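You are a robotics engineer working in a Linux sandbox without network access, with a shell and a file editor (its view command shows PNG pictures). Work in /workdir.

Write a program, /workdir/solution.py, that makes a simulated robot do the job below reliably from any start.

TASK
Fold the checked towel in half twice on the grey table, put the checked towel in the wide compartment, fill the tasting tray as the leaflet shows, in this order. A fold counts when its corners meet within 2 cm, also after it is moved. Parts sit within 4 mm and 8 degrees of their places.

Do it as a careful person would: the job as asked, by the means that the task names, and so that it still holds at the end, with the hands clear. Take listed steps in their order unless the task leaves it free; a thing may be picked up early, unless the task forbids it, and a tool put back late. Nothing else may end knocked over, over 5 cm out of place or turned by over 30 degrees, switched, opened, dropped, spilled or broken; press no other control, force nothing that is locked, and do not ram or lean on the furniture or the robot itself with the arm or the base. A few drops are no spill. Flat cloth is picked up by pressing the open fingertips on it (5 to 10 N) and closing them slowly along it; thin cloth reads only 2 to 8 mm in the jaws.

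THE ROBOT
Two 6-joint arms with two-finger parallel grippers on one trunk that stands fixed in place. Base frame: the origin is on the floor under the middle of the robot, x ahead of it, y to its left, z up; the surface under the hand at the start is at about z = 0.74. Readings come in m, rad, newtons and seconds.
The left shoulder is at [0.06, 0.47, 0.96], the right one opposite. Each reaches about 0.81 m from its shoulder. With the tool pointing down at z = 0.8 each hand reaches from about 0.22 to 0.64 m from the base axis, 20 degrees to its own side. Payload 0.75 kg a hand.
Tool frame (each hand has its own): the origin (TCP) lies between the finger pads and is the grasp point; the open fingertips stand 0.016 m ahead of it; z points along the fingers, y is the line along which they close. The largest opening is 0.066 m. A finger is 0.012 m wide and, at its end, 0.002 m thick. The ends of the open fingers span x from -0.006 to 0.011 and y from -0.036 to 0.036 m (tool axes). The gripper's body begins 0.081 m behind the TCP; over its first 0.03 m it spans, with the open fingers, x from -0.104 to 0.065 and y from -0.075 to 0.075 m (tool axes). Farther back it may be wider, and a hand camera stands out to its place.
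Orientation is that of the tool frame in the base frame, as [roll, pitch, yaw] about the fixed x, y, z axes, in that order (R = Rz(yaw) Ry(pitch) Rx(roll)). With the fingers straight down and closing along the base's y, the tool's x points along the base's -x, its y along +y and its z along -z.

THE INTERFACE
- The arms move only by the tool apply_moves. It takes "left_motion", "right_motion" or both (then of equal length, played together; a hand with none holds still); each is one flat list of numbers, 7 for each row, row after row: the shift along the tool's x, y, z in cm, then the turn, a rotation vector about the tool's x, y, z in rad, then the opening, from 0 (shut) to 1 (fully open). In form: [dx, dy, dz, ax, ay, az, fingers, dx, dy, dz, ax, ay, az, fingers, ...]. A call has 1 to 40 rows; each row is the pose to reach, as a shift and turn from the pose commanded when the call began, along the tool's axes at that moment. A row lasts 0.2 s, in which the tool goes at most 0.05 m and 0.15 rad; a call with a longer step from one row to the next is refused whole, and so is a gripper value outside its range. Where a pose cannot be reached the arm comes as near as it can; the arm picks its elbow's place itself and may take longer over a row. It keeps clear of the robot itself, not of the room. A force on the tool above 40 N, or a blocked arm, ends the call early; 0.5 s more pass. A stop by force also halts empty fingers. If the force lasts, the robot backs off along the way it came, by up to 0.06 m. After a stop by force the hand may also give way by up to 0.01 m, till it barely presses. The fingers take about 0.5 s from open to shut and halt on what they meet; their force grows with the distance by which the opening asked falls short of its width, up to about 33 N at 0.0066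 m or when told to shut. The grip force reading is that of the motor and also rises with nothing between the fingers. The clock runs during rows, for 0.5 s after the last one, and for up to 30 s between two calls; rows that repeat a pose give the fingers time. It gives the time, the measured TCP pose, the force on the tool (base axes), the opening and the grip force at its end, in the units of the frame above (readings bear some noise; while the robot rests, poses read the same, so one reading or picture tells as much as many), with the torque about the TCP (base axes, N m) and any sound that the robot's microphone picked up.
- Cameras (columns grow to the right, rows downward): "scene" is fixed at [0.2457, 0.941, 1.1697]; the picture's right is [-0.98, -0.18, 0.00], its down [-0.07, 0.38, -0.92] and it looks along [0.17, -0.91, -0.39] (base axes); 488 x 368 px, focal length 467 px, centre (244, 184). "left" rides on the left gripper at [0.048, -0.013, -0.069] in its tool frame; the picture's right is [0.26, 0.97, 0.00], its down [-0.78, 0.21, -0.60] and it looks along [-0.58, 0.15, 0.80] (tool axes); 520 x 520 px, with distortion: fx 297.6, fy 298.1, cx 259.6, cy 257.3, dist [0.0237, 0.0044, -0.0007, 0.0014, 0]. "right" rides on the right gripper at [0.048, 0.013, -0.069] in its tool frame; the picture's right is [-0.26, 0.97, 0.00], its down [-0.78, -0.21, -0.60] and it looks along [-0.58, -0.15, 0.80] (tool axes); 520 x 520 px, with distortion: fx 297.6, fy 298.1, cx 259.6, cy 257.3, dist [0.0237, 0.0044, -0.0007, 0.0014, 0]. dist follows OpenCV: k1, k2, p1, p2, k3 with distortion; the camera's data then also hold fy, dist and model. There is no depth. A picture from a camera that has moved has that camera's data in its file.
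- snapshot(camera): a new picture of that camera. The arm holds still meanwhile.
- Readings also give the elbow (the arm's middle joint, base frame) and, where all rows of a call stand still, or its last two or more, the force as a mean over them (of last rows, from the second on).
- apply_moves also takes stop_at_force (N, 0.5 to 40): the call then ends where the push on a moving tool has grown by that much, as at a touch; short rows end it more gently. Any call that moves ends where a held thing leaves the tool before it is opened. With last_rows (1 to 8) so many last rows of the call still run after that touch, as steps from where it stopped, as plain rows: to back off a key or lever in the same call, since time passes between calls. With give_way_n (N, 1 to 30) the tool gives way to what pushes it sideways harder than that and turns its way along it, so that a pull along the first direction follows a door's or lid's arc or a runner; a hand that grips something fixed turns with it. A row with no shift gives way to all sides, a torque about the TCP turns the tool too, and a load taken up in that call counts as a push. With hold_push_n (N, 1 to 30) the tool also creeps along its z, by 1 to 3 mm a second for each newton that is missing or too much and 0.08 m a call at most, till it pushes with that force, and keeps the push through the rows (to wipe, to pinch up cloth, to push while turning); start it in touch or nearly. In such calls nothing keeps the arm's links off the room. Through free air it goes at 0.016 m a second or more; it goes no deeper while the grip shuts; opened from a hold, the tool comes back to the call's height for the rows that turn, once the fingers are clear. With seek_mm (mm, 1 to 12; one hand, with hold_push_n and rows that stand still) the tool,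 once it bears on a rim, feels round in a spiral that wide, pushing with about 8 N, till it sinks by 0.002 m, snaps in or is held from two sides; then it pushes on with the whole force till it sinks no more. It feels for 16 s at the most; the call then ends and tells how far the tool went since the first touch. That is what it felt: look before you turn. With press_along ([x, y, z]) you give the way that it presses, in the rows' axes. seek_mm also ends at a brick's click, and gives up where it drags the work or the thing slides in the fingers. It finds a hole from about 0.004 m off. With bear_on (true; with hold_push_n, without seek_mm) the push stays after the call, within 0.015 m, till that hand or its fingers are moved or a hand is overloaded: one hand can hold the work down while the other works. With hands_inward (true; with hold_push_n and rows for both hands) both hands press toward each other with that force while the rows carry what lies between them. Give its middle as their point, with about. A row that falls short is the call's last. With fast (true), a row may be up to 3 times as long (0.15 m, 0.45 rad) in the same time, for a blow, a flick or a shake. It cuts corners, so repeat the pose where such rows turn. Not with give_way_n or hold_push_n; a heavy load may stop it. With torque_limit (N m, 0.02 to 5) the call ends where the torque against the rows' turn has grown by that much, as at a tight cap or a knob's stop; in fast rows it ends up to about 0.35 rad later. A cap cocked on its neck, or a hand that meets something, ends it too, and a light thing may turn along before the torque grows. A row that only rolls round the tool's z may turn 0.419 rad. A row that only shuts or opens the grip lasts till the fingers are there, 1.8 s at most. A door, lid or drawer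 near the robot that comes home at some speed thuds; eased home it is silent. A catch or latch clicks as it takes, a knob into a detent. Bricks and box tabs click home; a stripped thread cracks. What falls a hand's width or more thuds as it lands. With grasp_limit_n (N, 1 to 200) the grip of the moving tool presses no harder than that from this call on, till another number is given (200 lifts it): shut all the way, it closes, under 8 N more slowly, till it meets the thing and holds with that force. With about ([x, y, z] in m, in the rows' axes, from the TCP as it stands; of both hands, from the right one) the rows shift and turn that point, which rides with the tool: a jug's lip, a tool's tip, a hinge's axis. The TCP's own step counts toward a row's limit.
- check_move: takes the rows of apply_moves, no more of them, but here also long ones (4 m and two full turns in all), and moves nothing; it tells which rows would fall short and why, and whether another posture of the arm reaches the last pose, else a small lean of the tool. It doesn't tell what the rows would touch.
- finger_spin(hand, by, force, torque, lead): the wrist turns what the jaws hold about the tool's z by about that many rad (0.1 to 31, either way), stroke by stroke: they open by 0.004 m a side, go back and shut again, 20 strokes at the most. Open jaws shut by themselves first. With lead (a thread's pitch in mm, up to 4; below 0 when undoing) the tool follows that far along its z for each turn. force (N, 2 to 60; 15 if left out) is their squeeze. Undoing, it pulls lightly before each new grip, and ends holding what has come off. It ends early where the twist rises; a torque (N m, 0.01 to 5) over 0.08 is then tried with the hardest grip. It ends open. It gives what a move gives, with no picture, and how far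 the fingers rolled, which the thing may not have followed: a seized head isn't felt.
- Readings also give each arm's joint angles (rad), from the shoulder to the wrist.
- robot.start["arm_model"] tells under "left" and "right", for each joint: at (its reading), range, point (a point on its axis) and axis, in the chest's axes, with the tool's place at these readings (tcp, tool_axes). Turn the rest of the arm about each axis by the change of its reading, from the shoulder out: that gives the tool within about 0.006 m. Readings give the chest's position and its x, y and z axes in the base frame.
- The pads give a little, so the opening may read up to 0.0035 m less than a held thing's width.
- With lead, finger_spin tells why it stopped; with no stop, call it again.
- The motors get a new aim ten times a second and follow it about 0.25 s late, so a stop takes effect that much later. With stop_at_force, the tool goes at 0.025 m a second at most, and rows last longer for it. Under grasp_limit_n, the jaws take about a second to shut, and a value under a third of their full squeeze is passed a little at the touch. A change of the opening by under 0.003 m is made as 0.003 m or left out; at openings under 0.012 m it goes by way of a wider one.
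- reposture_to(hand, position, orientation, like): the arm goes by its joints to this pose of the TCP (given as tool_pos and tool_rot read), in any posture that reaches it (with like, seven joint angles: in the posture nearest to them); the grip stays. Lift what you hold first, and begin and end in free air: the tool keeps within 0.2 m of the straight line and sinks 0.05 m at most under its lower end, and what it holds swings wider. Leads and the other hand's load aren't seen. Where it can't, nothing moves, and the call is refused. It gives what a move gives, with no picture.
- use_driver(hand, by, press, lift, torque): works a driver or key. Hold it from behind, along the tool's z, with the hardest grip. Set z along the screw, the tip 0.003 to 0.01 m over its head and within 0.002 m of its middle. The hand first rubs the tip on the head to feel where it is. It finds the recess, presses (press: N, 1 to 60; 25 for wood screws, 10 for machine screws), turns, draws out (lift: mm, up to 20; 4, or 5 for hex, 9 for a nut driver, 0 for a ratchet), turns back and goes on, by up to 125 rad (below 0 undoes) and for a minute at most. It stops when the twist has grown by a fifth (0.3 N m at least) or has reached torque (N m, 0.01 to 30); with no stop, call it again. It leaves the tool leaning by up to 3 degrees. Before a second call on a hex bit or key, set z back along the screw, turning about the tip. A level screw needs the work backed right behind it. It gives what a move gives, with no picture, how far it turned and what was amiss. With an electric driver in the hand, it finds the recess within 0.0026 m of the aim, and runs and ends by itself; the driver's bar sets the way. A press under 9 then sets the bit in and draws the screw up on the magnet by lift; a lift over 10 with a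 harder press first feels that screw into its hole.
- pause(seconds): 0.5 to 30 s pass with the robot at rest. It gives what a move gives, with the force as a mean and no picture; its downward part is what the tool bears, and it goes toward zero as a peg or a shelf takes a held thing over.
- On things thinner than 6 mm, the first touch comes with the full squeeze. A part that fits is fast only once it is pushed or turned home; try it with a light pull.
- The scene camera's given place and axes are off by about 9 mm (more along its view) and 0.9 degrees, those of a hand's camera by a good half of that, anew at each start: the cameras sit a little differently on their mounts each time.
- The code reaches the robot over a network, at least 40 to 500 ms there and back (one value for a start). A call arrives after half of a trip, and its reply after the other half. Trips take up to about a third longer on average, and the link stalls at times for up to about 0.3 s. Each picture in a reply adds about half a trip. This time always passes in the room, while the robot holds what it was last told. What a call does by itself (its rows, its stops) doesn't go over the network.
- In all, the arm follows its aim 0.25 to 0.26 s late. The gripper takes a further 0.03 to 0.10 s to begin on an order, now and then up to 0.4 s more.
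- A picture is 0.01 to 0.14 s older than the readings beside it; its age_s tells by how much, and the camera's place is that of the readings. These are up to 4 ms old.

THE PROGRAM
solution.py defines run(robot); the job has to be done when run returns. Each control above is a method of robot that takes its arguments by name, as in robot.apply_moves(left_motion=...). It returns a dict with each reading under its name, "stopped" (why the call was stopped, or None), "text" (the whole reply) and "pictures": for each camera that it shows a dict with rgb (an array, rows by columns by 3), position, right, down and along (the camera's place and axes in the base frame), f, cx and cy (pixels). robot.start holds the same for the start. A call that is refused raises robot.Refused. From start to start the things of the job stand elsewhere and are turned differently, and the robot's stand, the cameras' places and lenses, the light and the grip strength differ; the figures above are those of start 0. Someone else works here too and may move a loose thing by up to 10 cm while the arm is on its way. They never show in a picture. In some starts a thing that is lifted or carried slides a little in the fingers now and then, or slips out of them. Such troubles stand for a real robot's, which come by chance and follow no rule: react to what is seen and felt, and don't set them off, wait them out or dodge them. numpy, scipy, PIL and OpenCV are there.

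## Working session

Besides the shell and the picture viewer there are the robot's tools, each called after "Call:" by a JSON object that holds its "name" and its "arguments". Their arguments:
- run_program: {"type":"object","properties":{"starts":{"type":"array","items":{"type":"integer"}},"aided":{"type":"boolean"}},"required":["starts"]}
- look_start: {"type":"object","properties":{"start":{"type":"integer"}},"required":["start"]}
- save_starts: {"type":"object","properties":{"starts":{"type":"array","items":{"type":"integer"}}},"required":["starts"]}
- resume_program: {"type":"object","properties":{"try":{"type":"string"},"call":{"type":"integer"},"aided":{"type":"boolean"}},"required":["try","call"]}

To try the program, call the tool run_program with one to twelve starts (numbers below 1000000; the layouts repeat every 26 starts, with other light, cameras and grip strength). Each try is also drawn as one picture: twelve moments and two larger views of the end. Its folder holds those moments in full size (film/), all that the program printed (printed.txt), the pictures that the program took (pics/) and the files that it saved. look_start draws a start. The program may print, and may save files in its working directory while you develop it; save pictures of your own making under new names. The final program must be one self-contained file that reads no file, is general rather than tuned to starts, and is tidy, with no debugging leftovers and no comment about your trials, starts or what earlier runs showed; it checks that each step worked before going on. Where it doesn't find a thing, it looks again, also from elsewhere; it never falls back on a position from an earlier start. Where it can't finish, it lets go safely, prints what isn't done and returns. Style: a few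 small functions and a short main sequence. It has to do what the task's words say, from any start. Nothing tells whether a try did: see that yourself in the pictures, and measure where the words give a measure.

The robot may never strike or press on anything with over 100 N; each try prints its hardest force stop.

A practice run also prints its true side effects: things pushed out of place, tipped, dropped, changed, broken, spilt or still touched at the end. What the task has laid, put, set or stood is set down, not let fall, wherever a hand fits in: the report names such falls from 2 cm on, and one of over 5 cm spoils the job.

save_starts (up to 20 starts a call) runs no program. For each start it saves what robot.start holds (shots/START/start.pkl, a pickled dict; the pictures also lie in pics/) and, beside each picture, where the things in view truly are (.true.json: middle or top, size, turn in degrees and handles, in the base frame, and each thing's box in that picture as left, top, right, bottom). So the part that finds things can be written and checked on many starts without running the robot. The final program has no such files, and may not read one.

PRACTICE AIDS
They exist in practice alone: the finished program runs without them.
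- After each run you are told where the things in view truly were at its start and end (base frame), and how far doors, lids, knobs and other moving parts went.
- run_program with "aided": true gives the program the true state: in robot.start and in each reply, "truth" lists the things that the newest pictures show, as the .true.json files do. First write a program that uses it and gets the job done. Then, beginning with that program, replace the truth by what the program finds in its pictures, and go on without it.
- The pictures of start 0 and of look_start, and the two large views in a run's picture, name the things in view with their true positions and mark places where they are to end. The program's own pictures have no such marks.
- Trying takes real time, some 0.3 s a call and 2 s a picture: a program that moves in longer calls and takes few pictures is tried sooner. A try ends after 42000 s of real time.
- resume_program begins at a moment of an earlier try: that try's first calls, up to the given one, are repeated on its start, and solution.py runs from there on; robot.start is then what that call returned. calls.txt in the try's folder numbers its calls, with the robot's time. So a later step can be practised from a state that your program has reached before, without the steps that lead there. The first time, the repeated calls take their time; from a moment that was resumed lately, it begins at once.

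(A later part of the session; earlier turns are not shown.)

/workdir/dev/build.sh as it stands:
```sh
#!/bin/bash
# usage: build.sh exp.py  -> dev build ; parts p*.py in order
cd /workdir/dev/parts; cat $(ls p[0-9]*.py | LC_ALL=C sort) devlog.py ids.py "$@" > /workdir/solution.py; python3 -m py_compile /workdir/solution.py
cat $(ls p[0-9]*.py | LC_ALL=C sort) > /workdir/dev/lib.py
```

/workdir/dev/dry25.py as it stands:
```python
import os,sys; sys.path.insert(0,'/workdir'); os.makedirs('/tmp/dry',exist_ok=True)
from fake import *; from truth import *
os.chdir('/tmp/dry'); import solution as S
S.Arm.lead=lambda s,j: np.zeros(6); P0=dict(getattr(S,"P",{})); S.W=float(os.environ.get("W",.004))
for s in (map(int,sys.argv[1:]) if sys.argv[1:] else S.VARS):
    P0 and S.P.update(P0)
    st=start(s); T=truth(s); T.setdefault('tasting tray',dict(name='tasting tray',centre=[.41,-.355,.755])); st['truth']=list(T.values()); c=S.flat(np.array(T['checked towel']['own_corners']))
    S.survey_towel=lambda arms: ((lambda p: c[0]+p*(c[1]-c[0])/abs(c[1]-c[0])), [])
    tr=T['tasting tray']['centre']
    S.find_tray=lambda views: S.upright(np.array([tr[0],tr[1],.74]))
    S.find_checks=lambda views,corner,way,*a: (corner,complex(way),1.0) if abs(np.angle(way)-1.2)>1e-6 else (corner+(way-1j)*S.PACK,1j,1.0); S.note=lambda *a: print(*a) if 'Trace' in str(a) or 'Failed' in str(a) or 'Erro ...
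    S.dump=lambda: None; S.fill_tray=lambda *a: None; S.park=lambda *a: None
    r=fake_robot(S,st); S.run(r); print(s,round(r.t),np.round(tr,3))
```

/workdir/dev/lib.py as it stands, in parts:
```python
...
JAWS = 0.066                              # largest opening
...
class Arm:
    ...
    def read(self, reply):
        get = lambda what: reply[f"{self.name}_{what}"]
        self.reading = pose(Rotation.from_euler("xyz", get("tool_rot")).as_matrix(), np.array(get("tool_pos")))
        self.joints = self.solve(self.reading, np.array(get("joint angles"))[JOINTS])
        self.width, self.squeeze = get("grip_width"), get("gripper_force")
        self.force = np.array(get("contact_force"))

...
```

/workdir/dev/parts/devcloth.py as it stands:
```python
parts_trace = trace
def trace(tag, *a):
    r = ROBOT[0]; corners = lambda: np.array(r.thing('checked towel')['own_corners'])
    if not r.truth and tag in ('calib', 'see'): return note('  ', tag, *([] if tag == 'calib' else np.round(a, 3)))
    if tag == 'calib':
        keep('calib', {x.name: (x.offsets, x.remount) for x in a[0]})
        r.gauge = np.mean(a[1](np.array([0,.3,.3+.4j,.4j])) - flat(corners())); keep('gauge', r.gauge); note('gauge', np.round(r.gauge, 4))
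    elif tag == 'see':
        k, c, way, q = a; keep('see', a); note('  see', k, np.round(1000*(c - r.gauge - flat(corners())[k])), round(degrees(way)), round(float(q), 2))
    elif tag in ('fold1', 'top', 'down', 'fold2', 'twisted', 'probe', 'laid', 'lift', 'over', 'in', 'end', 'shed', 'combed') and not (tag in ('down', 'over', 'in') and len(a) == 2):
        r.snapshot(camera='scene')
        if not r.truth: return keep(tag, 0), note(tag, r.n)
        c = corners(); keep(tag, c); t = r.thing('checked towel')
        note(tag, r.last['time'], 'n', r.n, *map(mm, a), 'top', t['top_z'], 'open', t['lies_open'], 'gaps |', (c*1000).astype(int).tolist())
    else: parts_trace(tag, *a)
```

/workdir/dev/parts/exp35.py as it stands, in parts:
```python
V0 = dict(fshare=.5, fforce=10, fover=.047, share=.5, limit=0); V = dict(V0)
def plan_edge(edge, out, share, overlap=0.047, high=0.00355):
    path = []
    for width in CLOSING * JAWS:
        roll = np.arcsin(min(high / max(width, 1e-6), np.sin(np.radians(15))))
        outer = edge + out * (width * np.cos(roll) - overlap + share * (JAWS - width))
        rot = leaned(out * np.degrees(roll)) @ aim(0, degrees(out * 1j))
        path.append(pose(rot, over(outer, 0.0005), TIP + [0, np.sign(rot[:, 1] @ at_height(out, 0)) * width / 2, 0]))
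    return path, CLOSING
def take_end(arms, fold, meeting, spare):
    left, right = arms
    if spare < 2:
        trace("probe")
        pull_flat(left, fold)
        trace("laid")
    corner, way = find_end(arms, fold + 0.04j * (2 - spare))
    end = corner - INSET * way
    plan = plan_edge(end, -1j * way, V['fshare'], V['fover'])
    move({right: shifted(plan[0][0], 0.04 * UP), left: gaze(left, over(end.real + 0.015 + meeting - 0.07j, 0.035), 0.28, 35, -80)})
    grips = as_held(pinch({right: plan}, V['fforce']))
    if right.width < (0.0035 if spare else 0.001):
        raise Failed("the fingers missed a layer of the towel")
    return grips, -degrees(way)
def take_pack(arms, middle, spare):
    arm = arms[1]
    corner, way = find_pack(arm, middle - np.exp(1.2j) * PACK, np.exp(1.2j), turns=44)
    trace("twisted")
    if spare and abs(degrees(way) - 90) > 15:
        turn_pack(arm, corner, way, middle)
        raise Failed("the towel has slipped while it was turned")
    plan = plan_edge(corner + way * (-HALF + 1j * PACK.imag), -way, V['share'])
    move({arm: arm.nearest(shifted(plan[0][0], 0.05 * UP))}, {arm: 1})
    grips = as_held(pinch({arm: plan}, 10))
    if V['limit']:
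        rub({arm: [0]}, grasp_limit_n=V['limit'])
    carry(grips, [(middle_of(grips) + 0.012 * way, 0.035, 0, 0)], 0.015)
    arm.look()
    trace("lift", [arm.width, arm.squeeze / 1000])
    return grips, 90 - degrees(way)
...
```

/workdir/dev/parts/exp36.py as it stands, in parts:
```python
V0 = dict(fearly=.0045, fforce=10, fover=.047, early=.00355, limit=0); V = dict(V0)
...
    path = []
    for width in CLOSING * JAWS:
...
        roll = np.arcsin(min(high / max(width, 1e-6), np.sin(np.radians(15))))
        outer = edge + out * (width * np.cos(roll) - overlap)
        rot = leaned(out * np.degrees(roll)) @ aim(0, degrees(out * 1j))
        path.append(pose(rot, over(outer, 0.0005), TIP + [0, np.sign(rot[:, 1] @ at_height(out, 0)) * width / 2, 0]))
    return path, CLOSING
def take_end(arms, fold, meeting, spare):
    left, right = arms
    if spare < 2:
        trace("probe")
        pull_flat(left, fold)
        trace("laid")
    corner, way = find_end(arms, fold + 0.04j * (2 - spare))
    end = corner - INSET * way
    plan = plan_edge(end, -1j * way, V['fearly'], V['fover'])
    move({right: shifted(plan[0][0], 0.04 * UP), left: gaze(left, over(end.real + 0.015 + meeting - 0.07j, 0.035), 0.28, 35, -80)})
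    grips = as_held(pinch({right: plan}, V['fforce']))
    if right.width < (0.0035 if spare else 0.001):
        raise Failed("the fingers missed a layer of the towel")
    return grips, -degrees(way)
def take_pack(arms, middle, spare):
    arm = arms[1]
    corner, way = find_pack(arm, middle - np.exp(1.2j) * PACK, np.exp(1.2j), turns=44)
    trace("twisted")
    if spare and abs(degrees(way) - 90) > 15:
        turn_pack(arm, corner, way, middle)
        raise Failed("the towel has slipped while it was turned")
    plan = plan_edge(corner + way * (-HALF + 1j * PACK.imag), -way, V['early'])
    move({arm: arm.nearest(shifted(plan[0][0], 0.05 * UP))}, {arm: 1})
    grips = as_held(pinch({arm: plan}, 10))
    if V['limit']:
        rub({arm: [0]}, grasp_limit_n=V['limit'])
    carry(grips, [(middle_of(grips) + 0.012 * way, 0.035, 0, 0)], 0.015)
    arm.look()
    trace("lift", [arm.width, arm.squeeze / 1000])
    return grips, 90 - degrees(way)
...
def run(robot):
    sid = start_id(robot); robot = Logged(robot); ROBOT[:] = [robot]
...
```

```bash
cd /workdir/dev; sed -i "s/for k,v in K.get('V',{}).items() if v)/for k,v in K.get('V',{}).items() if v and k[0]!='f')/" sp.py; python3 fl.py 035; python3 sp.py 035; grep "AGAIN\|Trace\|Error" ../runs/035*/out.txt
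```

```text
fsh0.5 ffo10 fov0.047 035 16 10N ov 50.1 57.4 in 81.9 72.1 | Fz 10.1 10.7 rise 0.9 d   2 -29 w 7.5 2.7 v 62 [ 90] -1,-90 7,-90 -6,-6 
fsh0.5 ffo10 fov0.047 035 21 10N ov 49.5 55.9 in 84.1 73.4 | Fz 11.8  2.9 rise 3.3 d   3 -33 w 1.9 again stop
fsh0.5 ffo10 fov0.047 035  9 10N ov 48.3 55.6 in 83.6 74.8 | Fz 11.9  9.4 rise 0.5 d   4 -29 w 4.8 4.8 v 32 [ 14] 1,-12 10,-10 -1,-6 
fsh0.5 ffo10 fov0.047 035  2 10N ov 50.1 56.3 in 83.3 76.5 | Fz  9.6  6.7 rise 0.8 d   5 -30 w 7.0 2.2 v 61 [ 35] -3,-34 5,-34 -2,-5 
fsh0.5 ffo10 fov0.047 035  3 10N ov 47.7 54.1 in 86.6 76.8 | Fz 13.4 10.2 rise 1.3 d   3 -30 w 2.5 again 
fsh0.5 ffo10 fov0.047 035  0 10N ov 47.2 53.5 in 85.5 77.7 | Fz  7.9  6.8 rise 0.9 d   2 -28 w 7.4 2.1 v 62 [ 23] 5,-15 13,-19 -2,-5 
fsh0.5 ffo12 fov0.047 035 14 12N ov 50.5 60.5 in 79.5 71.5 | Fz 11.8 10.2 rise 1.0 d   6 -33 w 7.2 2.9 v 55 [ 13] -10,-6 -4,-11 1,-5 
fsh0.5 ffo12 fov0.047 035  8 12N ov 47.5 55.9 in 85.0 72.2 | Fz 10.1  2.5 rise 0.5 d   2 -35 w 5.7 3.2 v 32 [ 17] -1,-10 9,-4 -6,-6 stop
fsh0.5 ffo12 fov0.047 035  6 12N ov 46.8 53.0 in 81.7 73.9 | Fz 12.6  9.4 rise 0.5 d   6 -32 w 7.7 2.2 v 62 [ 97] 4,-15 -60,-76 -7,-3 
fsh0.5 ffo12 fov0.047 035  5 12N ov 45.0 53.3 in 82.6 74.8 | Fz  9.7 11.5 rise 0.9 d   6 -34 w 7.6 2.5 v 64 [ 86] 12,-9 -50,-68 -3,-5 
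fsh0.5 ffo12 fov0.047 035  7 12N ov 49.8 60.8 in 82.0 76.0 | Fz 10.2 10.1 rise 0.5 d   4 -33 w 8.7 2.4 v 62 [ 86] 2,-18 -57,-64 -3,-3 
fsh0.5 ffo12 fov0.047 035  4 12N ov 49.9 55.2 in 86.7 77.9 | Fz 13.4 11.1 rise 0.7 d   5 -33 w 6.4 6.2 v 30 [ 21] 4,-9 14,-7 -7,-4 
sha0.5             035  0 ov 58 48 | rise  0.9 Fz 11 12 dy -26 | w  7.6  3.9  4.1 sq 33 | hem 116 116 113| c0  -3, -8 c1  -2, -3 c3   2,  2 S 11 [23>19] 
sha0.5             035  3 ov 99  3 | rise  0.7 Fz 12 11 dy -29 | w  3.8  3.4  3.4 sq  5 | hem  88 106 253| c0  30, 73 c1 -10, 84 c3   8, 10 S 85 [139>202] 
sha0.5             035  4 ov 61 48 | rise  3.2 Fz 12 11 dy -27 | w  6.3  3.4  3.4 sq 12 | hem 127 127 117| c0  -1,-12 c1  -1, -7 c3   2,  7 S 19 [20>16] 
sha0.5             035  5 ov 61 43 | rise  1.0 Fz 12  8 dy -27 | w  6.5  4.0  4.0 sq 24 | hem 113 116 118| c0  -2,-11 c1  -2,-12 c3   2, -2 S 12 [86>90] 
sha0.5             035 14 ov 37 47 | rise  1.9 Fz 12 10 dy -27 | w  6.8  4.0  4.0 sq 12 | hem 130 125 113| c0   0,  1 c1  -1,  2 c3   3,  4 S  5 [14>17] 
sha0.5             035 21 ov 51 49 | rise  1.8 Fz 12 12 dy -26 | w  8.5  4.0  4.3 sq  3 | hem 118 119 114| c0   0,  2 c1  -2, -3 c3   1,  5 S  9 [18>12] 
sha0.5 lim6        035  2 ov 48 46 | rise  0.7 Fz 10  7 dy -28 | w  8.3  7.5  7.5 sq 12 | hem 138 138 125| c0  -7, -7 c1  -5, -7 c3   1,  3 S 13 [35>30] 
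sha0.5 lim6        035  6 ov 56 42 | rise  0.8 Fz 15 12 dy -30 | w  7.0  5.1  5.1 sq  6 | hem 120 127 123| c0  -2, -3 c1   8,  5 c3   2,  1 S 13 [96>98] 
sha0.5 lim6        035  7 ov 55 46 | rise  0.6 Fz 11 10 dy -28 | w  8.7  8.4  8.4 sq  6 | hem 140 133 125| c0  -3,-10 c1  -4, -7 c3   2,  9 S 20 [86>89] 
sha0.5 lim6        035  8 ov 56 49 | rise  1.4 Fz 13 11 dy -28 | w  5.9  5.1  5.1 sq  4 | hem 113 118 112| c0  -3, -3 c1  -1, -4 c3   2,  1 S  6 [17>13] 
sha0.5 lim6        035  9 ov 54 48 | rise  0.6 Fz 14 12 dy -27 | w  8.2  4.8  4.8 sq  6 | hem 121 121 119| c0  -3, -4 c1  -1, -4 c3   2,  2 S  8 [14>11] 
sha0.5 lim6        035 16 ov 69 49 | rise  1.0 Fz 11 15 dy -28 | w  3.3  3.0  3.0 sq  8 | hem 115 119 148| c0 -23, 23 c1 -31,  0 c3   6, -2 S 38 [91>73] 
../runs/035_start16/out.txt:   AGAIN 69 the towel has slipped while it was turned
../runs/035_start21/out.txt:   AGAIN 38 the fingers missed a layer of the towel
../runs/035_start21/out.txt:   AGAIN 58 the fingers missed a layer of the towel
../runs/035_start3/out.txt:   AGAIN 38 the fingers missed a layer of the towel
```

```bash
cd /workdir/dev
python3 - <<'E'
s=open('parts/exp35.py').read()
s=s.replace("V0 = dict(fshare=.5, fforce=10, fover=.047, share=.5, limit=0)","V0 = dict(fearly=.0045, fforce=10, fover=.047, early=.00355, limit=0)")
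s=s.replace("def plan_edge(edge, out, share, overlap=0.047, high=0.00355):","def plan_edge(edge, out, early, overlap=0.047):")
s=s.replace("        roll = np.arcsin(min(high /","        high = np.interp(width, [.033, .047], [.00355, early])\n        roll = np.arcsin(min(high /")
s=s.replace(" + share * (JAWS - width))",")").replace("V['fshare']","V['fearly']").replace("V['share']","V['early']")
a=s.index("VARS ="); b=s.index("def run")
s=s[:a]+"""VARS = {s: dict(fearly=(.0045, .0055)[k % 2], early=(.00355, .005)[k // 2 % 2]) for k, s in enumerate((3, 9, 2, 21, 4, 7, 16, 0, 5, 14, 18, 20))}
"""+s[b:]
open('parts/exp36.py','w').write(s)
E
./build.sh devcloth.py exp36.py; python3 dry25.py 3 9 | tr '\n' ';'
```

```text
3 102 [ 0.46  -0.355  0.755];9 102 [ 0.46  -0.355  0.755];
```

Call:
{"name": "run_program", "arguments": {"starts": [3,9,2,21,4,7,16,0,5,14,18,20], "aided": true}}

```text
start 3: the program ran to its end; ended at 153 s after 82 calls; force stops 0; side effects: none; picture: runs/036_start3/film.png
truly, at the start (base frame, m): checked towel middle [0.488, 0.018, 0.741], its own corners [[0.335, -0.191, 0.741], [0.637, -0.185, 0.741], [0.634, 0.217, 0.741], [0.333, 0.212, 0.742]], 100% lying open; grey table top [0.635, -0.05, 0.74], turned -90.0 degrees; wide compartment top [0.46, -0.396, 0.748], turned -90.0 degrees; honey pot middle [0.486, 0.451, 0.77], turned 77.0 degrees; honey dipper middle [0.536, 0.269, 0.803], turned -107.0 degrees; pot lid middle [0.63, 0.417, 0.753], turned 37.0 degrees; pale honey jar middle [0.763, 0.255, 0.765], turned -23.0 degrees; amber honey jar middle [0.444, 0.35, 0.765], turned -157.0 degrees; dark honey jar middle [0.79, 0.327, 0.765], turned 4.0 degrees; dipper stand middle [0.536, 0.269, 0.755], turned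 -107.0 degrees; tasting tray middle [0.46, -0.355, 0.755], turned -90.0 degrees
truly, at the end (base frame, m): checked towel middle [0.455, -0.399, 0.753], its own corners [[0.36, -0.333, 0.755], [0.358, -0.321, 0.752], [0.359, -0.325, 0.75], [0.366, -0.33, 0.749]], 27% lying open; grey table top [0.635, -0.05, 0.74], turned -90.0 degrees; wide compartment top [0.46, -0.396, 0.748], turned -90.0 degrees; honey pot middle [0.486, 0.451, 0.77], turned 77.0 degrees; honey dipper middle [0.536, 0.269, 0.803], turned -107.0 degrees; pot lid middle [0.63, 0.417, 0.753], turned 37.0 degrees; pale honey jar middle [0.763, 0.255, 0.765], turned -23.0 degrees; amber honey jar middle [0.444, 0.35, 0.765], turned -157.0 degrees; tasting tray middle [0.46, -0.355, 0.755], turned -90.0 degrees; dipper stand middle [0.536, 0.269, 0.755], turned -107.0 degrees; tray leaflet middle [0.826, -0.063, 0.873], turned -93.0 degrees

start 9: the program ran to its end; ended at 173 s after 82 calls; force stops 0; side effects: none; picture: runs/036_start9/film.png
truly, at the start (base frame, m): checked towel middle [0.492, 0.026, 0.741], its own corners [[0.342, -0.185, 0.741], [0.644, -0.175, 0.741], [0.635, 0.227, 0.741], [0.334, 0.217, 0.742]], 100% lying open; grey table top [0.635, -0.05, 0.74], turned -90.0 degrees; wide compartment top [0.46, -0.396, 0.748], turned -90.0 degrees; honey pot middle [0.457, 0.305, 0.77], turned 117.0 degrees; honey dipper middle [0.745, 0.237, 0.803], turned -91.0 degrees; pot lid middle [0.557, 0.351, 0.753], turned 171.0 degrees; pale honey jar middle [0.63, 0.435, 0.765], turned 59.0 degrees; amber honey jar middle [0.382, 0.456, 0.765], turned -79.0 degrees; dark honey jar middle [0.334, 0.383, 0.765], turned -154.0 degrees; tasting tray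 middle [0.46, -0.355, 0.755], turned -90.0 degrees; dipper stand middle [0.745, 0.237, 0.755], turned -91.0 degrees
truly, at the end (base frame, m): checked towel middle [0.459, -0.39, 0.758], its own corners [[0.349, -0.337, 0.752], [0.337, -0.339, 0.749], [0.366, -0.342, 0.75], [0.374, -0.34, 0.749]], 24% lying open; grey table top [0.635, -0.05, 0.74], turned -90.0 degrees; wide compartment top [0.46, -0.396, 0.748], turned -90.0 degrees; honey pot middle [0.457, 0.305, 0.77], turned 117.0 degrees; honey dipper middle [0.745, 0.237, 0.803], turned -91.0 degrees; pot lid middle [0.557, 0.351, 0.753], turned 171.0 degrees; pale honey jar middle [0.63, 0.435, 0.765], turned 59.0 degrees; amber honey jar middle [0.382, 0.456, 0.765], turned -79.0 degrees; dark honey jar middle [0.334, 0.383, 0.765], turned -154.0 degrees; tasting tray middle [0.46, -0.355, 0.755], turned -90.0 degrees; dipper stand middle [0.745, 0.237, 0.755], turned -91.0 degrees; tray leaflet middle [0.782, -0.237, 0.873], turned -83.0 degrees

start 2: the program ran to its end; ended at 102 s after 51 calls; force stops 1, the hardest at 49 N; side effects: none; picture: runs/036_start2/film.png
truly, at the start (base frame, m): checked towel middle [0.42, 0.031, 0.741], its own corners [[0.262, -0.174, 0.741], [0.563, -0.177, 0.741], [0.572, 0.226, 0.741], [0.27, 0.229, 0.742]], 100% lying open; grey table top [0.585, -0.05, 0.74], turned -90.0 degrees; wide compartment top [0.41, -0.396, 0.748], turned -90.0 degrees; honey pot middle [0.365, 0.304, 0.77], turned -171.0 degrees; honey dipper middle [0.666, 0.231, 0.803], turned -117.0 degrees; pot lid middle [0.309, 0.447, 0.753], turned 61.0 degrees; pale honey jar middle [0.483, 0.307, 0.765], turned 149.0 degrees; amber honey jar middle [0.667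, 0.34, 0.765], turned 56.0 degrees; dark honey jar middle [0.457, 0.492, 0.765], turned 52.0 degrees; tasting tray middle [0.41, -0.355, 0.755], turned -90.0 degrees; folded teal t-shirt middle [0.44, 1.047, 0.771], turned -89.0 degrees; folded teal t-shirt middle [0.432, 1.05, 0.75], turned -91.0 degrees
truly, at the end (base frame, m): checked towel middle [0.352, -0.074, 0.748], its own corners [[0.458, -0.132, 0.741], [0.37, 0.019, 0.744], [0.419, 0.043, 0.741], [0.41, 0.038, 0.741]], 30% lying open; grey table top [0.585, -0.05, 0.74], turned -90.0 degrees; wide compartment top [0.41, -0.396, 0.748], turned -90.0 degrees; honey pot middle [0.365, 0.304, 0.77], turned -171.0 degrees; honey dipper middle [0.666, 0.231, 0.803], turned -117.0 degrees; pot lid middle [0.309, 0.447, 0.753], turned 61.0 degrees; pale honey jar middle [0.483, 0.307, 0.765], turned 149.0 degrees; amber honey jar middle [0.667, 0.34, 0.765], turned 56.0 degrees; dark honey jar middle [0.457, 0.492, 0.765], turned 52.0 degrees; tasting tray middle [0.41, -0.355, 0.755], turned -90.0 degrees; dipper stand middle [0.666, 0.231, 0.755], turned -117.0 degrees

start 21: the program ran to its end; ended at 173 s after 81 calls; force stops 0; side effects: none; picture: runs/036_start21/film.png
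truly, at the start (base frame, m): checked towel middle [0.488, 0.016, 0.741], its own corners [[0.332, -0.191, 0.741], [0.634, -0.19, 0.741], [0.637, 0.213, 0.741], [0.336, 0.212, 0.742]], 100% lying open; grey table top [0.635, -0.05, 0.74], turned -90.0 degrees; wide compartment top [0.46, -0.396, 0.748], turned -90.0 degrees; honey pot middle [0.498, 0.334, 0.77], turned -106.0 degrees; honey dipper middle [0.666, 0.155, 0.803], turned -90.0 degrees; pot lid middle [0.505, 0.437, 0.753], turned -142.0 degrees; pale honey jar middle [0.311, 0.408, 0.765], turned -96.0 degrees; amber honey jar middle [0.394, 0.298, 0.765], turned 17.0 degrees; dark honey jar middle [0.414, 0.485, 0.765], turned -13.0 degrees; tasting tray middle [0.46, -0.355, 0.755], turned -90.0 degrees; dipper stand middle [0.666, 0.155, 0.755], turned -90.0 degrees
truly, at the end (base frame, m): checked towel middle [0.445, -0.394, 0.756], its own corners [[0.36, -0.33, 0.754], [0.346, -0.321, 0.75], [0.337, -0.337, 0.75], [0.346, -0.334, 0.749]], 26% lying open; grey table top [0.635, -0.05, 0.74], turned -90.0 degrees; wide compartment top [0.46, -0.396, 0.748], turned -90.0 degrees; honey pot middle [0.498, 0.334, 0.77], turned -106.0 degrees; honey dipper middle [0.666, 0.155, 0.803], turned -90.0 degrees; pot lid middle [0.505, 0.437, 0.753], turned -142.0 degrees; pale honey jar middle [0.311, 0.408, 0.765], turned -96.0 degrees; amber honey jar middle [0.394, 0.298, 0.765], turned 17.0 degrees; dark honey jar middle [0.414, 0.485, 0.765], turned -13.0 degrees; tasting tray middle [0.46, -0.355, 0.755], turned -90.0 degrees; dipper stand middle [0.666, 0.155, 0.755], turned -90.0 degrees

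start 4: the program ran to its end; ended at 145 s after 83 calls; force stops 0; side effects: none; picture: runs/036_start4/film.png
truly, at the start (base frame, m): checked towel middle [0.462, 0.022, 0.741], its own corners [[0.3, -0.18, 0.741], [0.601, -0.188, 0.741], [0.617, 0.215, 0.741], [0.316, 0.223, 0.742]], 100% lying open; grey table top [0.585, -0.05, 0.74], turned -90.0 degrees; wide compartment top [0.41, -0.396, 0.748], turned -90.0 degrees; honey pot middle [0.474, 0.424, 0.77], turned -62.0 degrees; honey dipper middle [0.674, 0.144, 0.803], turned -103.0 degrees; pot lid middle [0.487, 0.31, 0.753], turned 34.0 degrees; pale honey jar middle [0.394, 0.392, 0.765], turned -95.0 degrees; amber honey jar middle [0.397, 0.304, 0.765], turned -113.0 degrees; dark honey jar middle [0.296, 0.408, 0.765], turned -2.0 degrees; dipper stand middle [0.674, 0.144, 0.755], turned -103.0 degrees; tasting tray middle [0.41, -0.355, 0.755], turned -90.0 degrees
truly, at the end (base frame, m): checked towel middle [0.403, -0.397, 0.754], its own corners [[0.309, -0.329, 0.754], [0.309, -0.318, 0.751], [0.301, -0.329, 0.75], [0.308, -0.334, 0.749]], 26% lying open; grey table top [0.585, -0.05, 0.74], turned -90.0 degrees; wide compartment top [0.41, -0.396, 0.748], turned -90.0 degrees; honey pot middle [0.474, 0.424, 0.77], turned -62.0 degrees; honey dipper middle [0.674, 0.144, 0.803], turned -103.0 degrees; pot lid middle [0.487, 0.31, 0.753], turned 34.0 degrees; pale honey jar middle [0.394, 0.392, 0.765], turned -95.0 degrees; amber honey jar middle [0.397, 0.304, 0.765], turned -113.0 degrees; dark honey jar middle [0.296, 0.408, 0.765], turned -2.0 degrees; tasting tray middle [0.41, -0.355, 0.755], turned -90.0 degrees; tray leaflet middle [0.728, -0.188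, 0.873], turned -89.0 degrees

start 7: the program ran to its end; ended at 157 s after 87 calls; force stops 0; side effects: none; picture: runs/036_start7/film.png
truly, at the start (base frame, m): checked towel middle [0.385, 0.02, 0.741], its own corners [[0.222, -0.181, 0.741], [0.523, -0.191, 0.741], [0.541, 0.211, 0.741], [0.24, 0.221, 0.742]], 100% lying open; grey table top [0.585, -0.05, 0.74], turned -90.0 degrees; wide compartment top [0.41, -0.396, 0.748], turned -90.0 degrees; honey pot middle [0.682, 0.295, 0.77], turned -131.0 degrees; honey dipper middle [0.577, 0.281, 0.803], turned -73.0 degrees; pot lid middle [0.525, 0.463, 0.753], turned 140.0 degrees; pale honey jar middle [0.265, 0.456, 0.765], turned -29.0 degrees; amber honey jar middle [0.281, 0.349, 0.765], turned -156.0 degrees; dark honey jar middle [0.52, 0.371, 0.765], turned 172.0 degrees; tasting tray middle [0.41, -0.355, 0.755], turned -90.0 degrees; tray leaflet middle [0.746, -0.07, 0.873], turned -106.0 degrees; folded teal t-shirt middle [0.44, 1.047, 0.771], turned -89.0 degrees; folded teal t-shirt middle [0.432, 1.05, 0.75], turned -91.0 degrees
truly, at the end (base frame, m): checked towel middle [0.405, -0.398, 0.754], its own corners [[0.326, -0.314, 0.754], [0.322, -0.314, 0.752], [0.31, -0.319, 0.75], [0.318, -0.318, 0.749]], 26% lying open; grey table top [0.585, -0.05, 0.74], turned -90.0 degrees; wide compartment top [0.41, -0.396, 0.748], turned -90.0 degrees; honey pot middle [0.682, 0.295, 0.77], turned -131.0 degrees; honey dipper middle [0.577, 0.281, 0.803], turned -73.0 degrees; pot lid middle [0.525, 0.463, 0.753], turned 140.0 degrees; pale honey jar middle [0.265, 0.456, 0.765], turned -29.0 degrees; amber honey jar middle [0.281, 0.349, 0.765], turned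 -156.0 degrees; dark honey jar middle [0.52, 0.371, 0.765], turned 172.0 degrees; tasting tray middle [0.41, -0.355, 0.755], turned -90.0 degrees; dipper stand middle [0.577, 0.281, 0.755], turned -73.0 degrees; tray leaflet middle [0.746, -0.07, 0.873], turned -106.0 degrees

start 16: the program ran to its end; ended at 127 s after 70 calls; force stops 0; side effects: none; picture: runs/036_start16/film.png
truly, at the start (base frame, m): checked towel middle [0.42, 0.031, 0.741], its own corners [[0.262, -0.174, 0.741], [0.563, -0.177, 0.741], [0.572, 0.226, 0.741], [0.27, 0.229, 0.742]], 100% lying open; grey table top [0.585, -0.05, 0.74], turned -90.0 degrees; wide compartment top [0.41, -0.396, 0.748], turned -90.0 degrees; honey pot middle [0.335, 0.293, 0.77], turned -9.0 degrees; honey dipper middle [0.671, 0.173, 0.803], turned -52.0 degrees; pot lid middle [0.465, 0.32, 0.753], turned -61.0 degrees; pale honey jar middle [0.68, 0.457, 0.765], turned -27.0 degrees; amber honey jar middle [0.389, 0.493, 0.765], turned 122.0 degrees; dark honey jar middle [0.316, 0.402, 0.765], turned 35.0 degrees; dipper stand middle [0.671, 0.173, 0.755], turned -52.0 degrees; tasting tray middle [0.41, -0.355, 0.755], turned -90.0 degrees
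truly, at the end (base frame, m): checked towel middle [0.376, -0.042, 0.746], its own corners [[0.355, 0.03, 0.746], [0.297, 0.048, 0.757], [0.284, 0.045, 0.742], [0.29, 0.042, 0.741]], 28% lying open; grey table top [0.585, -0.05, 0.74], turned -90.0 degrees; wide compartment top [0.41, -0.396, 0.748], turned -90.0 degrees; honey pot middle [0.335, 0.293, 0.77], turned -9.0 degrees; honey dipper middle [0.671, 0.173, 0.803], turned -52.0 degrees; pot lid middle [0.465, 0.32, 0.753], turned -61.0 degrees; pale honey jar middle [0.68, 0.457, 0.765], turned -27.0 degrees; dark honey jar middle [0.316, 0.402, 0.765], turned 35.0 degrees; dipper stand middle [0.671, 0.173, 0.755], turned -52.0 degrees; tasting tray middle [0.41, -0.355, 0.755], turned -90.0 degrees; tray leaflet middle [0.746, -0.191, 0.873], turned -79.0 degrees

start 0: the program ran to its end; ended at 135 s after 81 calls; force stops 0; side effects: none; picture: runs/036_start0/film.png
truly, at the start (base frame, m): checked towel middle [0.386, 0.019, 0.741], its own corners [[0.231, -0.188, 0.741], [0.532, -0.186, 0.741], [0.535, 0.216, 0.741], [0.233, 0.214, 0.742]], 100% lying open; grey table top [0.585, -0.05, 0.74], turned -90.0 degrees; wide compartment top [0.41, -0.396, 0.748], turned -90.0 degrees; honey pot middle [0.7, 0.238, 0.77], turned 88.0 degrees; honey dipper middle [0.509, 0.302, 0.803], turned -83.0 degrees; pot lid middle [0.434, 0.385, 0.753], turned 16.0 degrees; pale honey jar middle [0.325, 0.314, 0.765], turned 99.0 degrees; amber honey jar middle [0.415, 0.292, 0.765], turned 18.0 degrees; dark honey jar middle [0.494, 0.485, 0.765], turned 90.0 degrees; tasting tray middle [0.41, -0.355, 0.755], turned -90.0 degrees; dipper stand middle [0.509, 0.302, 0.755],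 turned -83.0 degrees
truly, at the end (base frame, m): checked towel middle [0.404, -0.386, 0.755], its own corners [[0.31, -0.324, 0.76], [0.306, -0.313, 0.752], [0.314, -0.314, 0.751], [0.32, -0.308, 0.749]], 25% lying open; grey table top [0.585, -0.05, 0.74], turned -90.0 degrees; wide compartment top [0.41, -0.396, 0.748], turned -90.0 degrees; honey pot middle [0.7, 0.238, 0.77], turned 88.0 degrees; honey dipper middle [0.509, 0.302, 0.803], turned -83.0 degrees; pot lid middle [0.434, 0.385, 0.753], turned 16.0 degrees; pale honey jar middle [0.325, 0.314, 0.765], turned 99.0 degrees; amber honey jar middle [0.415, 0.292, 0.765], turned 18.0 degrees; dark honey jar middle [0.494, 0.485, 0.765], turned 90.0 degrees; tasting tray middle [0.41, -0.355, 0.755], turned -90.0 degrees; dipper stand middle [0.509, 0.302, 0.755], turned -83.0 degrees; tray leaflet middle [0.773, -0.062, 0.873], turned -103.0 degrees

start 5: the program ran to its end; ended at 223 s after 121 calls; force stops 2, the hardest at 40 N; side effects: none; picture: runs/036_start5/film.png
truly, at the start (base frame, m): checked towel middle [0.514, -0.023, 0.741], its own corners [[0.365, -0.235, 0.741], [0.666, -0.224, 0.741], [0.657, 0.178, 0.741], [0.356, 0.168, 0.742]], 100% lying open; grey table top [0.635, -0.1, 0.74], turned -90.0 degrees; wide compartment top [0.46, -0.446, 0.748], turned -90.0 degrees; honey pot middle [0.649, 0.358, 0.77], turned 107.0 degrees; honey dipper middle [0.721, 0.198, 0.803], turned -127.0 degrees; pot lid middle [0.458, 0.286, 0.753], turned 85.0 degrees; pale honey jar middle [0.402, 0.378, 0.765], turned -133.0 degrees; amber honey jar middle [0.536, 0.369, 0.765], turned -144.0 degrees; dark honey jar middle [0.325, 0.239, 0.765], turned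 150.0 degrees; tasting tray middle [0.46, -0.405, 0.755], turned -90.0 degrees
truly, at the end (base frame, m): checked towel middle [0.447, -0.45, 0.756], its own corners [[0.359, -0.385, 0.752], [0.353, -0.414, 0.761], [0.354, -0.373, 0.749], [0.352, -0.389, 0.749]], 25% lying open; grey table top [0.635, -0.1, 0.74], turned -90.0 degrees; wide compartment top [0.46, -0.446, 0.748], turned -90.0 degrees; honey pot middle [0.649, 0.358, 0.77], turned 107.0 degrees; pot lid middle [0.458, 0.286, 0.753], turned 85.0 degrees; pale honey jar middle [0.402, 0.378, 0.765], turned -133.0 degrees; amber honey jar middle [0.536, 0.369, 0.765], turned -144.0 degrees; dark honey jar middle [0.325, 0.239, 0.766], turned 150.0 degrees; tasting tray middle [0.46, -0.405, 0.755], turned -90.0 degrees; tray leaflet middle [0.802, -0.264, 0.873], turned -85.0 degrees

start 14: the program ran to its end; ended at 157 s after 82 calls; force stops 0; side effects: none; picture: runs/036_start14/film.png
truly, at the start (base frame, m): checked towel middle [0.47, 0.031, 0.741], its own corners [[0.312, -0.174, 0.741], [0.613, -0.177, 0.741], [0.622, 0.226, 0.741], [0.32, 0.229, 0.742]], 100% lying open; grey table top [0.635, -0.05, 0.74], turned -90.0 degrees; wide compartment top [0.46, -0.396, 0.748], turned -90.0 degrees; honey pot middle [0.54, 0.411, 0.77], turned -63.0 degrees; honey dipper middle [0.665, 0.266, 0.803], turned -111.0 degrees; pot lid middle [0.509, 0.293, 0.753], turned -160.0 degrees; pale honey jar middle [0.422, 0.379, 0.765], turned 94.0 degrees; amber honey jar middle [0.396, 0.294, 0.765], turned 83.0 degrees; dark honey jar middle [0.737, 0.388, 0.765], turned -138.0 degrees; tasting tray middle [0.46, -0.355, 0.755], turned -90.0 degrees; folded teal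 t-shirt middle [0.49, 1.047, 0.771], turned -89.0 degrees; folded teal t-shirt middle [0.481, 1.05, 0.75], turned -91.0 degrees; tray leaflet middle [0.744, -0.178, 0.873], turned -88.0 degrees
truly, at the end (base frame, m): checked towel middle [0.448, -0.392, 0.758], its own corners [[0.37, -0.322, 0.755], [0.37, -0.317, 0.751], [0.337, -0.319, 0.757], [0.348, -0.321, 0.749]], 23% lying open; grey table top [0.635, -0.05, 0.74], turned -90.0 degrees; wide compartment top [0.46, -0.396, 0.748], turned -90.0 degrees; honey pot middle [0.54, 0.411, 0.77], turned -63.0 degrees; pot lid middle [0.509, 0.293, 0.753], turned -160.0 degrees; pale honey jar middle [0.422, 0.379, 0.765], turned 94.0 degrees; amber honey jar middle [0.396, 0.294, 0.765], turned 83.0 degrees; tasting tray middle [0.46, -0.355, 0.755], turned -90.0 degrees; tray leaflet middle [0.744, -0.178, 0.873], turned -88.0 degrees

start 18: the program ran to its end; ended at 153 s after 82 calls; force stops 1, the hardest at 43 N; side effects: none; picture: runs/036_start18/film.png
truly, at the start (base frame, m): checked towel middle [0.445, 0.019, 0.741], its own corners [[0.281, -0.182, 0.741], [0.583, -0.192, 0.741], [0.602, 0.21, 0.741], [0.301, 0.221, 0.742]], 100% lying open; grey table top [0.585, -0.05, 0.74], turned -90.0 degrees; wide compartment top [0.41, -0.396, 0.748], turned -90.0 degrees; honey pot middle [0.296, 0.361, 0.77], turned -23.0 degrees; honey dipper middle [0.609, 0.303, 0.803], turned -108.0 degrees; pot lid middle [0.59, 0.459, 0.753], turned 155.0 degrees; pale honey jar middle [0.423, 0.276, 0.765], turned -40.0 degrees; amber honey jar middle [0.504, 0.294, 0.765], turned -130.0 degrees; dark honey jar middle [0.449, 0.38, 0.765], turned -4.0 degrees; dipper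 stand middle [0.609, 0.303, 0.755], turned -108.0 degrees; tasting tray middle [0.41, -0.355, 0.755], turned -90.0 degrees; tray leaflet middle [0.739, -0.115, 0.873], turned -84.0 degrees
truly, at the end (base frame, m): checked towel middle [0.44, -0.299, 0.763], its own corners [[0.443, -0.15, 0.741], [0.426, -0.269, 0.768], [0.317, -0.358, 0.749], [0.324, -0.35, 0.749]], 35% lying open; grey table top [0.585, -0.05, 0.74], turned -90.0 degrees; wide compartment top [0.41, -0.396, 0.748], turned -90.0 degrees; honey pot middle [0.296, 0.361, 0.77], turned -23.0 degrees; pale honey jar middle [0.423, 0.276, 0.765], turned -40.0 degrees; amber honey jar middle [0.504, 0.294, 0.765], turned -130.0 degrees; dark honey jar middle [0.449, 0.38, 0.765], turned -4.0 degrees; tasting tray middle [0.41, -0.355, 0.755], turned -90.0 degrees; tray leaflet middle [0.739, -0.115, 0.873], turned -84.0 degrees

start 20: the program ran to its end; ended at 149 s after 81 calls; force stops 0; side effects: none; picture: runs/036_start20/film.png
truly, at the start (base frame, m): checked towel middle [0.447, 0.02, 0.741], its own corners [[0.3, -0.193, 0.741], [0.601, -0.179, 0.741], [0.588, 0.223, 0.741], [0.287, 0.21, 0.742]], 100% lying open; grey table top [0.585, -0.05, 0.74], turned -90.0 degrees; wide compartment top [0.41, -0.396, 0.748], turned -90.0 degrees; honey pot middle [0.726, 0.386, 0.77], turned -169.0 degrees; honey dipper middle [0.573, 0.295, 0.803], turned -95.0 degrees; pot lid middle [0.527, 0.444, 0.753], turned 7.0 degrees; pale honey jar middle [0.353, 0.395, 0.765], turned -54.0 degrees; amber honey jar middle [0.528, 0.364, 0.765], turned 175.0 degrees; dark honey jar middle [0.398, 0.282, 0.765], turned 155.0 degrees; tasting tray middle [0.41, -0.355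, 0.755], turned -90.0 degrees; folded teal t-shirt middle [0.44, 1.047, 0.771], turned -89.0 degrees; folded teal t-shirt middle [0.431, 1.05, 0.75], turned -91.0 degrees
truly, at the end (base frame, m): checked towel middle [0.402, -0.394, 0.756], its own corners [[0.308, -0.327, 0.754], [0.303, -0.326, 0.752], [0.299, -0.328, 0.75], [0.313, -0.32, 0.749]], 25% lying open; grey table top [0.585, -0.05, 0.74], turned -90.0 degrees; wide compartment top [0.41, -0.396, 0.748], turned -90.0 degrees; honey pot middle [0.726, 0.386, 0.77], turned -169.0 degrees; honey dipper middle [0.573, 0.295, 0.803], turned -95.0 degrees; pot lid middle [0.527, 0.444, 0.753], turned 7.0 degrees; pale honey jar middle [0.353, 0.395, 0.765], turned -54.0 degrees; amber honey jar middle [0.528, 0.364, 0.765], turned 175.0 degrees; dark honey jar middle [0.398, 0.282, 0.765], turned 155.0 degrees; tasting tray middle [0.41, -0.355, 0.755], turned -90.0 degrees; dipper stand middle [0.573, 0.296, 0.755], turned -95.0 degrees; tray leaflet middle [0.776, -0.027, 0.873], turned -96.0 degrees
```

```bash
cd /workdir/dev; python3 fl.py 036 | sed 's/ffo10 fov0.047//'; python3 sp.py 036; grep "AGAIN\|Trace\|Error" ../runs/036*/out.txt
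```

```text
fea0.0045  036  5 10N ov 48.3 52.6 in 81.1 70.3 | Fz 13.6  2.5 rise 1.3 d   2 -33 w 10.8 again stop
fea0.0045  036  2 10N ov 48.6 54.0 in 83.6 72.8 | Fz 12.7  5.0 rise 3.6 d   3 -40 w 7.7 again stop
fea0.0045  036  3 10N ov 48.8 57.2 in 84.1 73.4 | Fz  9.4  7.9 rise 0.8 d   2  -1 w 5.2 5.0 v 32 [ 14] -3,-1 7,0 -4,-6 
fea0.0045  036 18 10N ov 50.0 57.2 in 81.5 75.7 | Fz  7.8  9.5 rise 1.9 d   3  -3 w 3.6 2.2 v 38 [259] -37,-214 -65,-133 -32,45 
fea0.0045  036 16 10N ov 50.9 58.2 in 84.5 76.7 | Fz  7.6  7.4 rise 2.2 d   1   1 w 4.5 2.7 v 25 [ 76] -9,-75 5,-15 -3,-5 
fea0.0045  036  4 10N ov 46.7 54.0 in 84.3 77.7 | Fz  8.6  6.8 rise 0.8 d   5  -0 w 4.8 4.8 v 30 [ 19] 7,-11 14,-10 -4,-5 
fea0.0055  036 20 10N ov 49.3 54.5 in 78.3 71.5 | Fz  8.1  8.1 rise 0.8 d   4  -3 w 4.8 4.5 v 30 [ 14] 2,-9 9,-5 -5,-3 
fea0.0055  036  7 10N ov 49.1 58.5 in 82.5 71.8 | Fz  8.2  6.1 rise 0.7 d   2   1 w 5.1 4.8 v 36 [ 20] -1,-16 10,-17 -2,-6 
fea0.0055  036 14 10N ov 49.2 56.5 in 82.3 73.6 | Fz 13.7 10.8 rise 2.7 d   6  -3 w 4.3 2.2 v 55 [ 39] -1,-39 4,-32 -2,-8 
fea0.0055  036  0 10N ov 48.5 55.8 in 85.1 75.3 | Fz  8.1  5.1 rise 1.2 d   1  -1 w 3.9 3.9 v 31 [ 29] -9,-13 7,6 -7,-5 
fea0.0055  036 21 10N ov 46.6 52.9 in 85.5 75.7 | Fz 13.5 11.5 rise 1.0 d   6  -3 w 7.9 2.9 v 70 [ 23] 5,-22 16,-12 -5,-6 
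fea0.0055  036  9 10N ov 47.6 53.8 in 82.6 75.8 | Fz 11.9 11.8 rise 3.7 d   4   4 w 3.7 2.4 v 71 [ 38] 11,17 10,28 -7,-5 
ear0.00355         036  3 ov 52 48 | rise  1.5 Fz 13 12 dy  -4 | w  4.1  3.8  3.8 sq 33 | hem 110 114 107| c0   2, -4 c1  -1, -3 c3   1, -0 S  4 [14>13] 
ear0.00355         036  4 ov 63 50 | rise  1.5 Fz 12 10 dy  -1 | w  4.8  4.1  4.1 sq 33 | hem 104 109 110| c0  -3, -7 c1  -1, -3 c3   2, -2 S  8 [17>16] 
ear0.00355         036  5 ov 59 50 | rise  1.3 Fz 12  9 dy  -3 | w  5.8  3.6  3.6 sq 25 | hem 103 119 106| c0 -12, -6 c1 -11,  8 c3   0, -4 S 16 [52>43] 
ear0.00355         036  7 ov 48 45 | rise  0.7 Fz 12 11 dy  -2 | w  8.1  6.6  6.6 sq 16 | hem 119 118 123| c0   5,  8 c1  -2, -3 c3   1,  3 S 13 [16>17] 
ear0.00355         036  9 ov 64 47 | rise  0.6 Fz 13 11 dy  -4 | w  7.8  4.1  4.1 sq  5 | hem  97  95 100| c0   2, -5 c1   1, -5 c3   3,  8 S 13 [38>37] 
ear0.00355         036 14 ov 49 45 | rise  2.0 Fz 14 12 dy  -4 | w  5.0  3.2  3.2 sq 33 | hem 116 119 115| c0  -5, -1 c1   1, -1 c3   2, -0 S  7 [38>34] 
ear0.005           036  0 ov 46 45 | rise  1.1 Fz 12  8 dy   1 | w  9.0  3.0  3.0 sq 33 | hem 131 124 114| c0 -16, -1 c1  -3, -8 c3   1, 13 S 22 [27>22] 
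ear0.005           036  2 unfinished
ear0.005           036 16 unfinished
ear0.005           036 18 ov 55 38 | rise  1.8 Fz 12  2 dy -34 | w  2.5  2.2  2.5 sq  9 | hem  89  78 288| c0 -91,267 c1 -35,142 c3  52, 44 S 282 [264>246] stop
ear0.005           036 20 ov 54 44 | rise  1.3 Fz 12 11 dy  -4 | w  7.4  3.8  3.8 sq 33 | hem 118 111 111| c0   1,  0 c1  -3, -5 c3  10, 14 S 23 [13>16] 
ear0.005           036 21 ov 62 46 | rise  1.5 Fz 12 10 dy  -2 | w  7.6  3.4  3.9 sq  8 | hem 108 105 111| c0   3,  0 c1  -1, -1 c3   2,  9 S 10 [23>24] 
../runs/036_start16/out.txt:   AGAIN 62 the folded towel is not where it was laid
../runs/036_start16/out.txt:   AGAIN 66 the folded towel is not where it was laid
../runs/036_start16/out.txt:   AGAIN 70 the folded towel is not where it was laid
../runs/036_start5/out.txt:   AGAIN 38 the fingers missed a layer of the towel
../runs/036_start5/out.txt:   AGAIN 56 the fingers missed a layer of the towel
```

```bash
cd /workdir/dev
python3 - <<'E'
s=open('parts/exp36.py').read()
s=s.replace("def plan_edge(edge, out, early, overlap=0.047):","def plan_edge(edge, out, early, overlap=0.047):\n    early, late = early if np.ndim(early) else (early, .00355)").replace("[.00355, early]","[late, early]")
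a=s.index("VARS ="); b=s.index("def run")
s=s[:a]+"""VARS = {s: dict(fearly=((.0027, .0033), (.0018, .0027))[k % 2], early=(.00355, .0027)[k // 2 % 2]) for k, s in enumerate((3, 9, 2, 21, 4, 7, 16, 0, 5, 14, 18, 20))}
"""+s[b:]
open('parts/exp37.py','w').write(s)
E
./build.sh devcloth.py exp37.py; python3 dry25.py 3 9 | tr '\n' ';'
```

```text
3 102 [ 0.46  -0.355  0.755];9 102 [ 0.46  -0.355  0.755];
```

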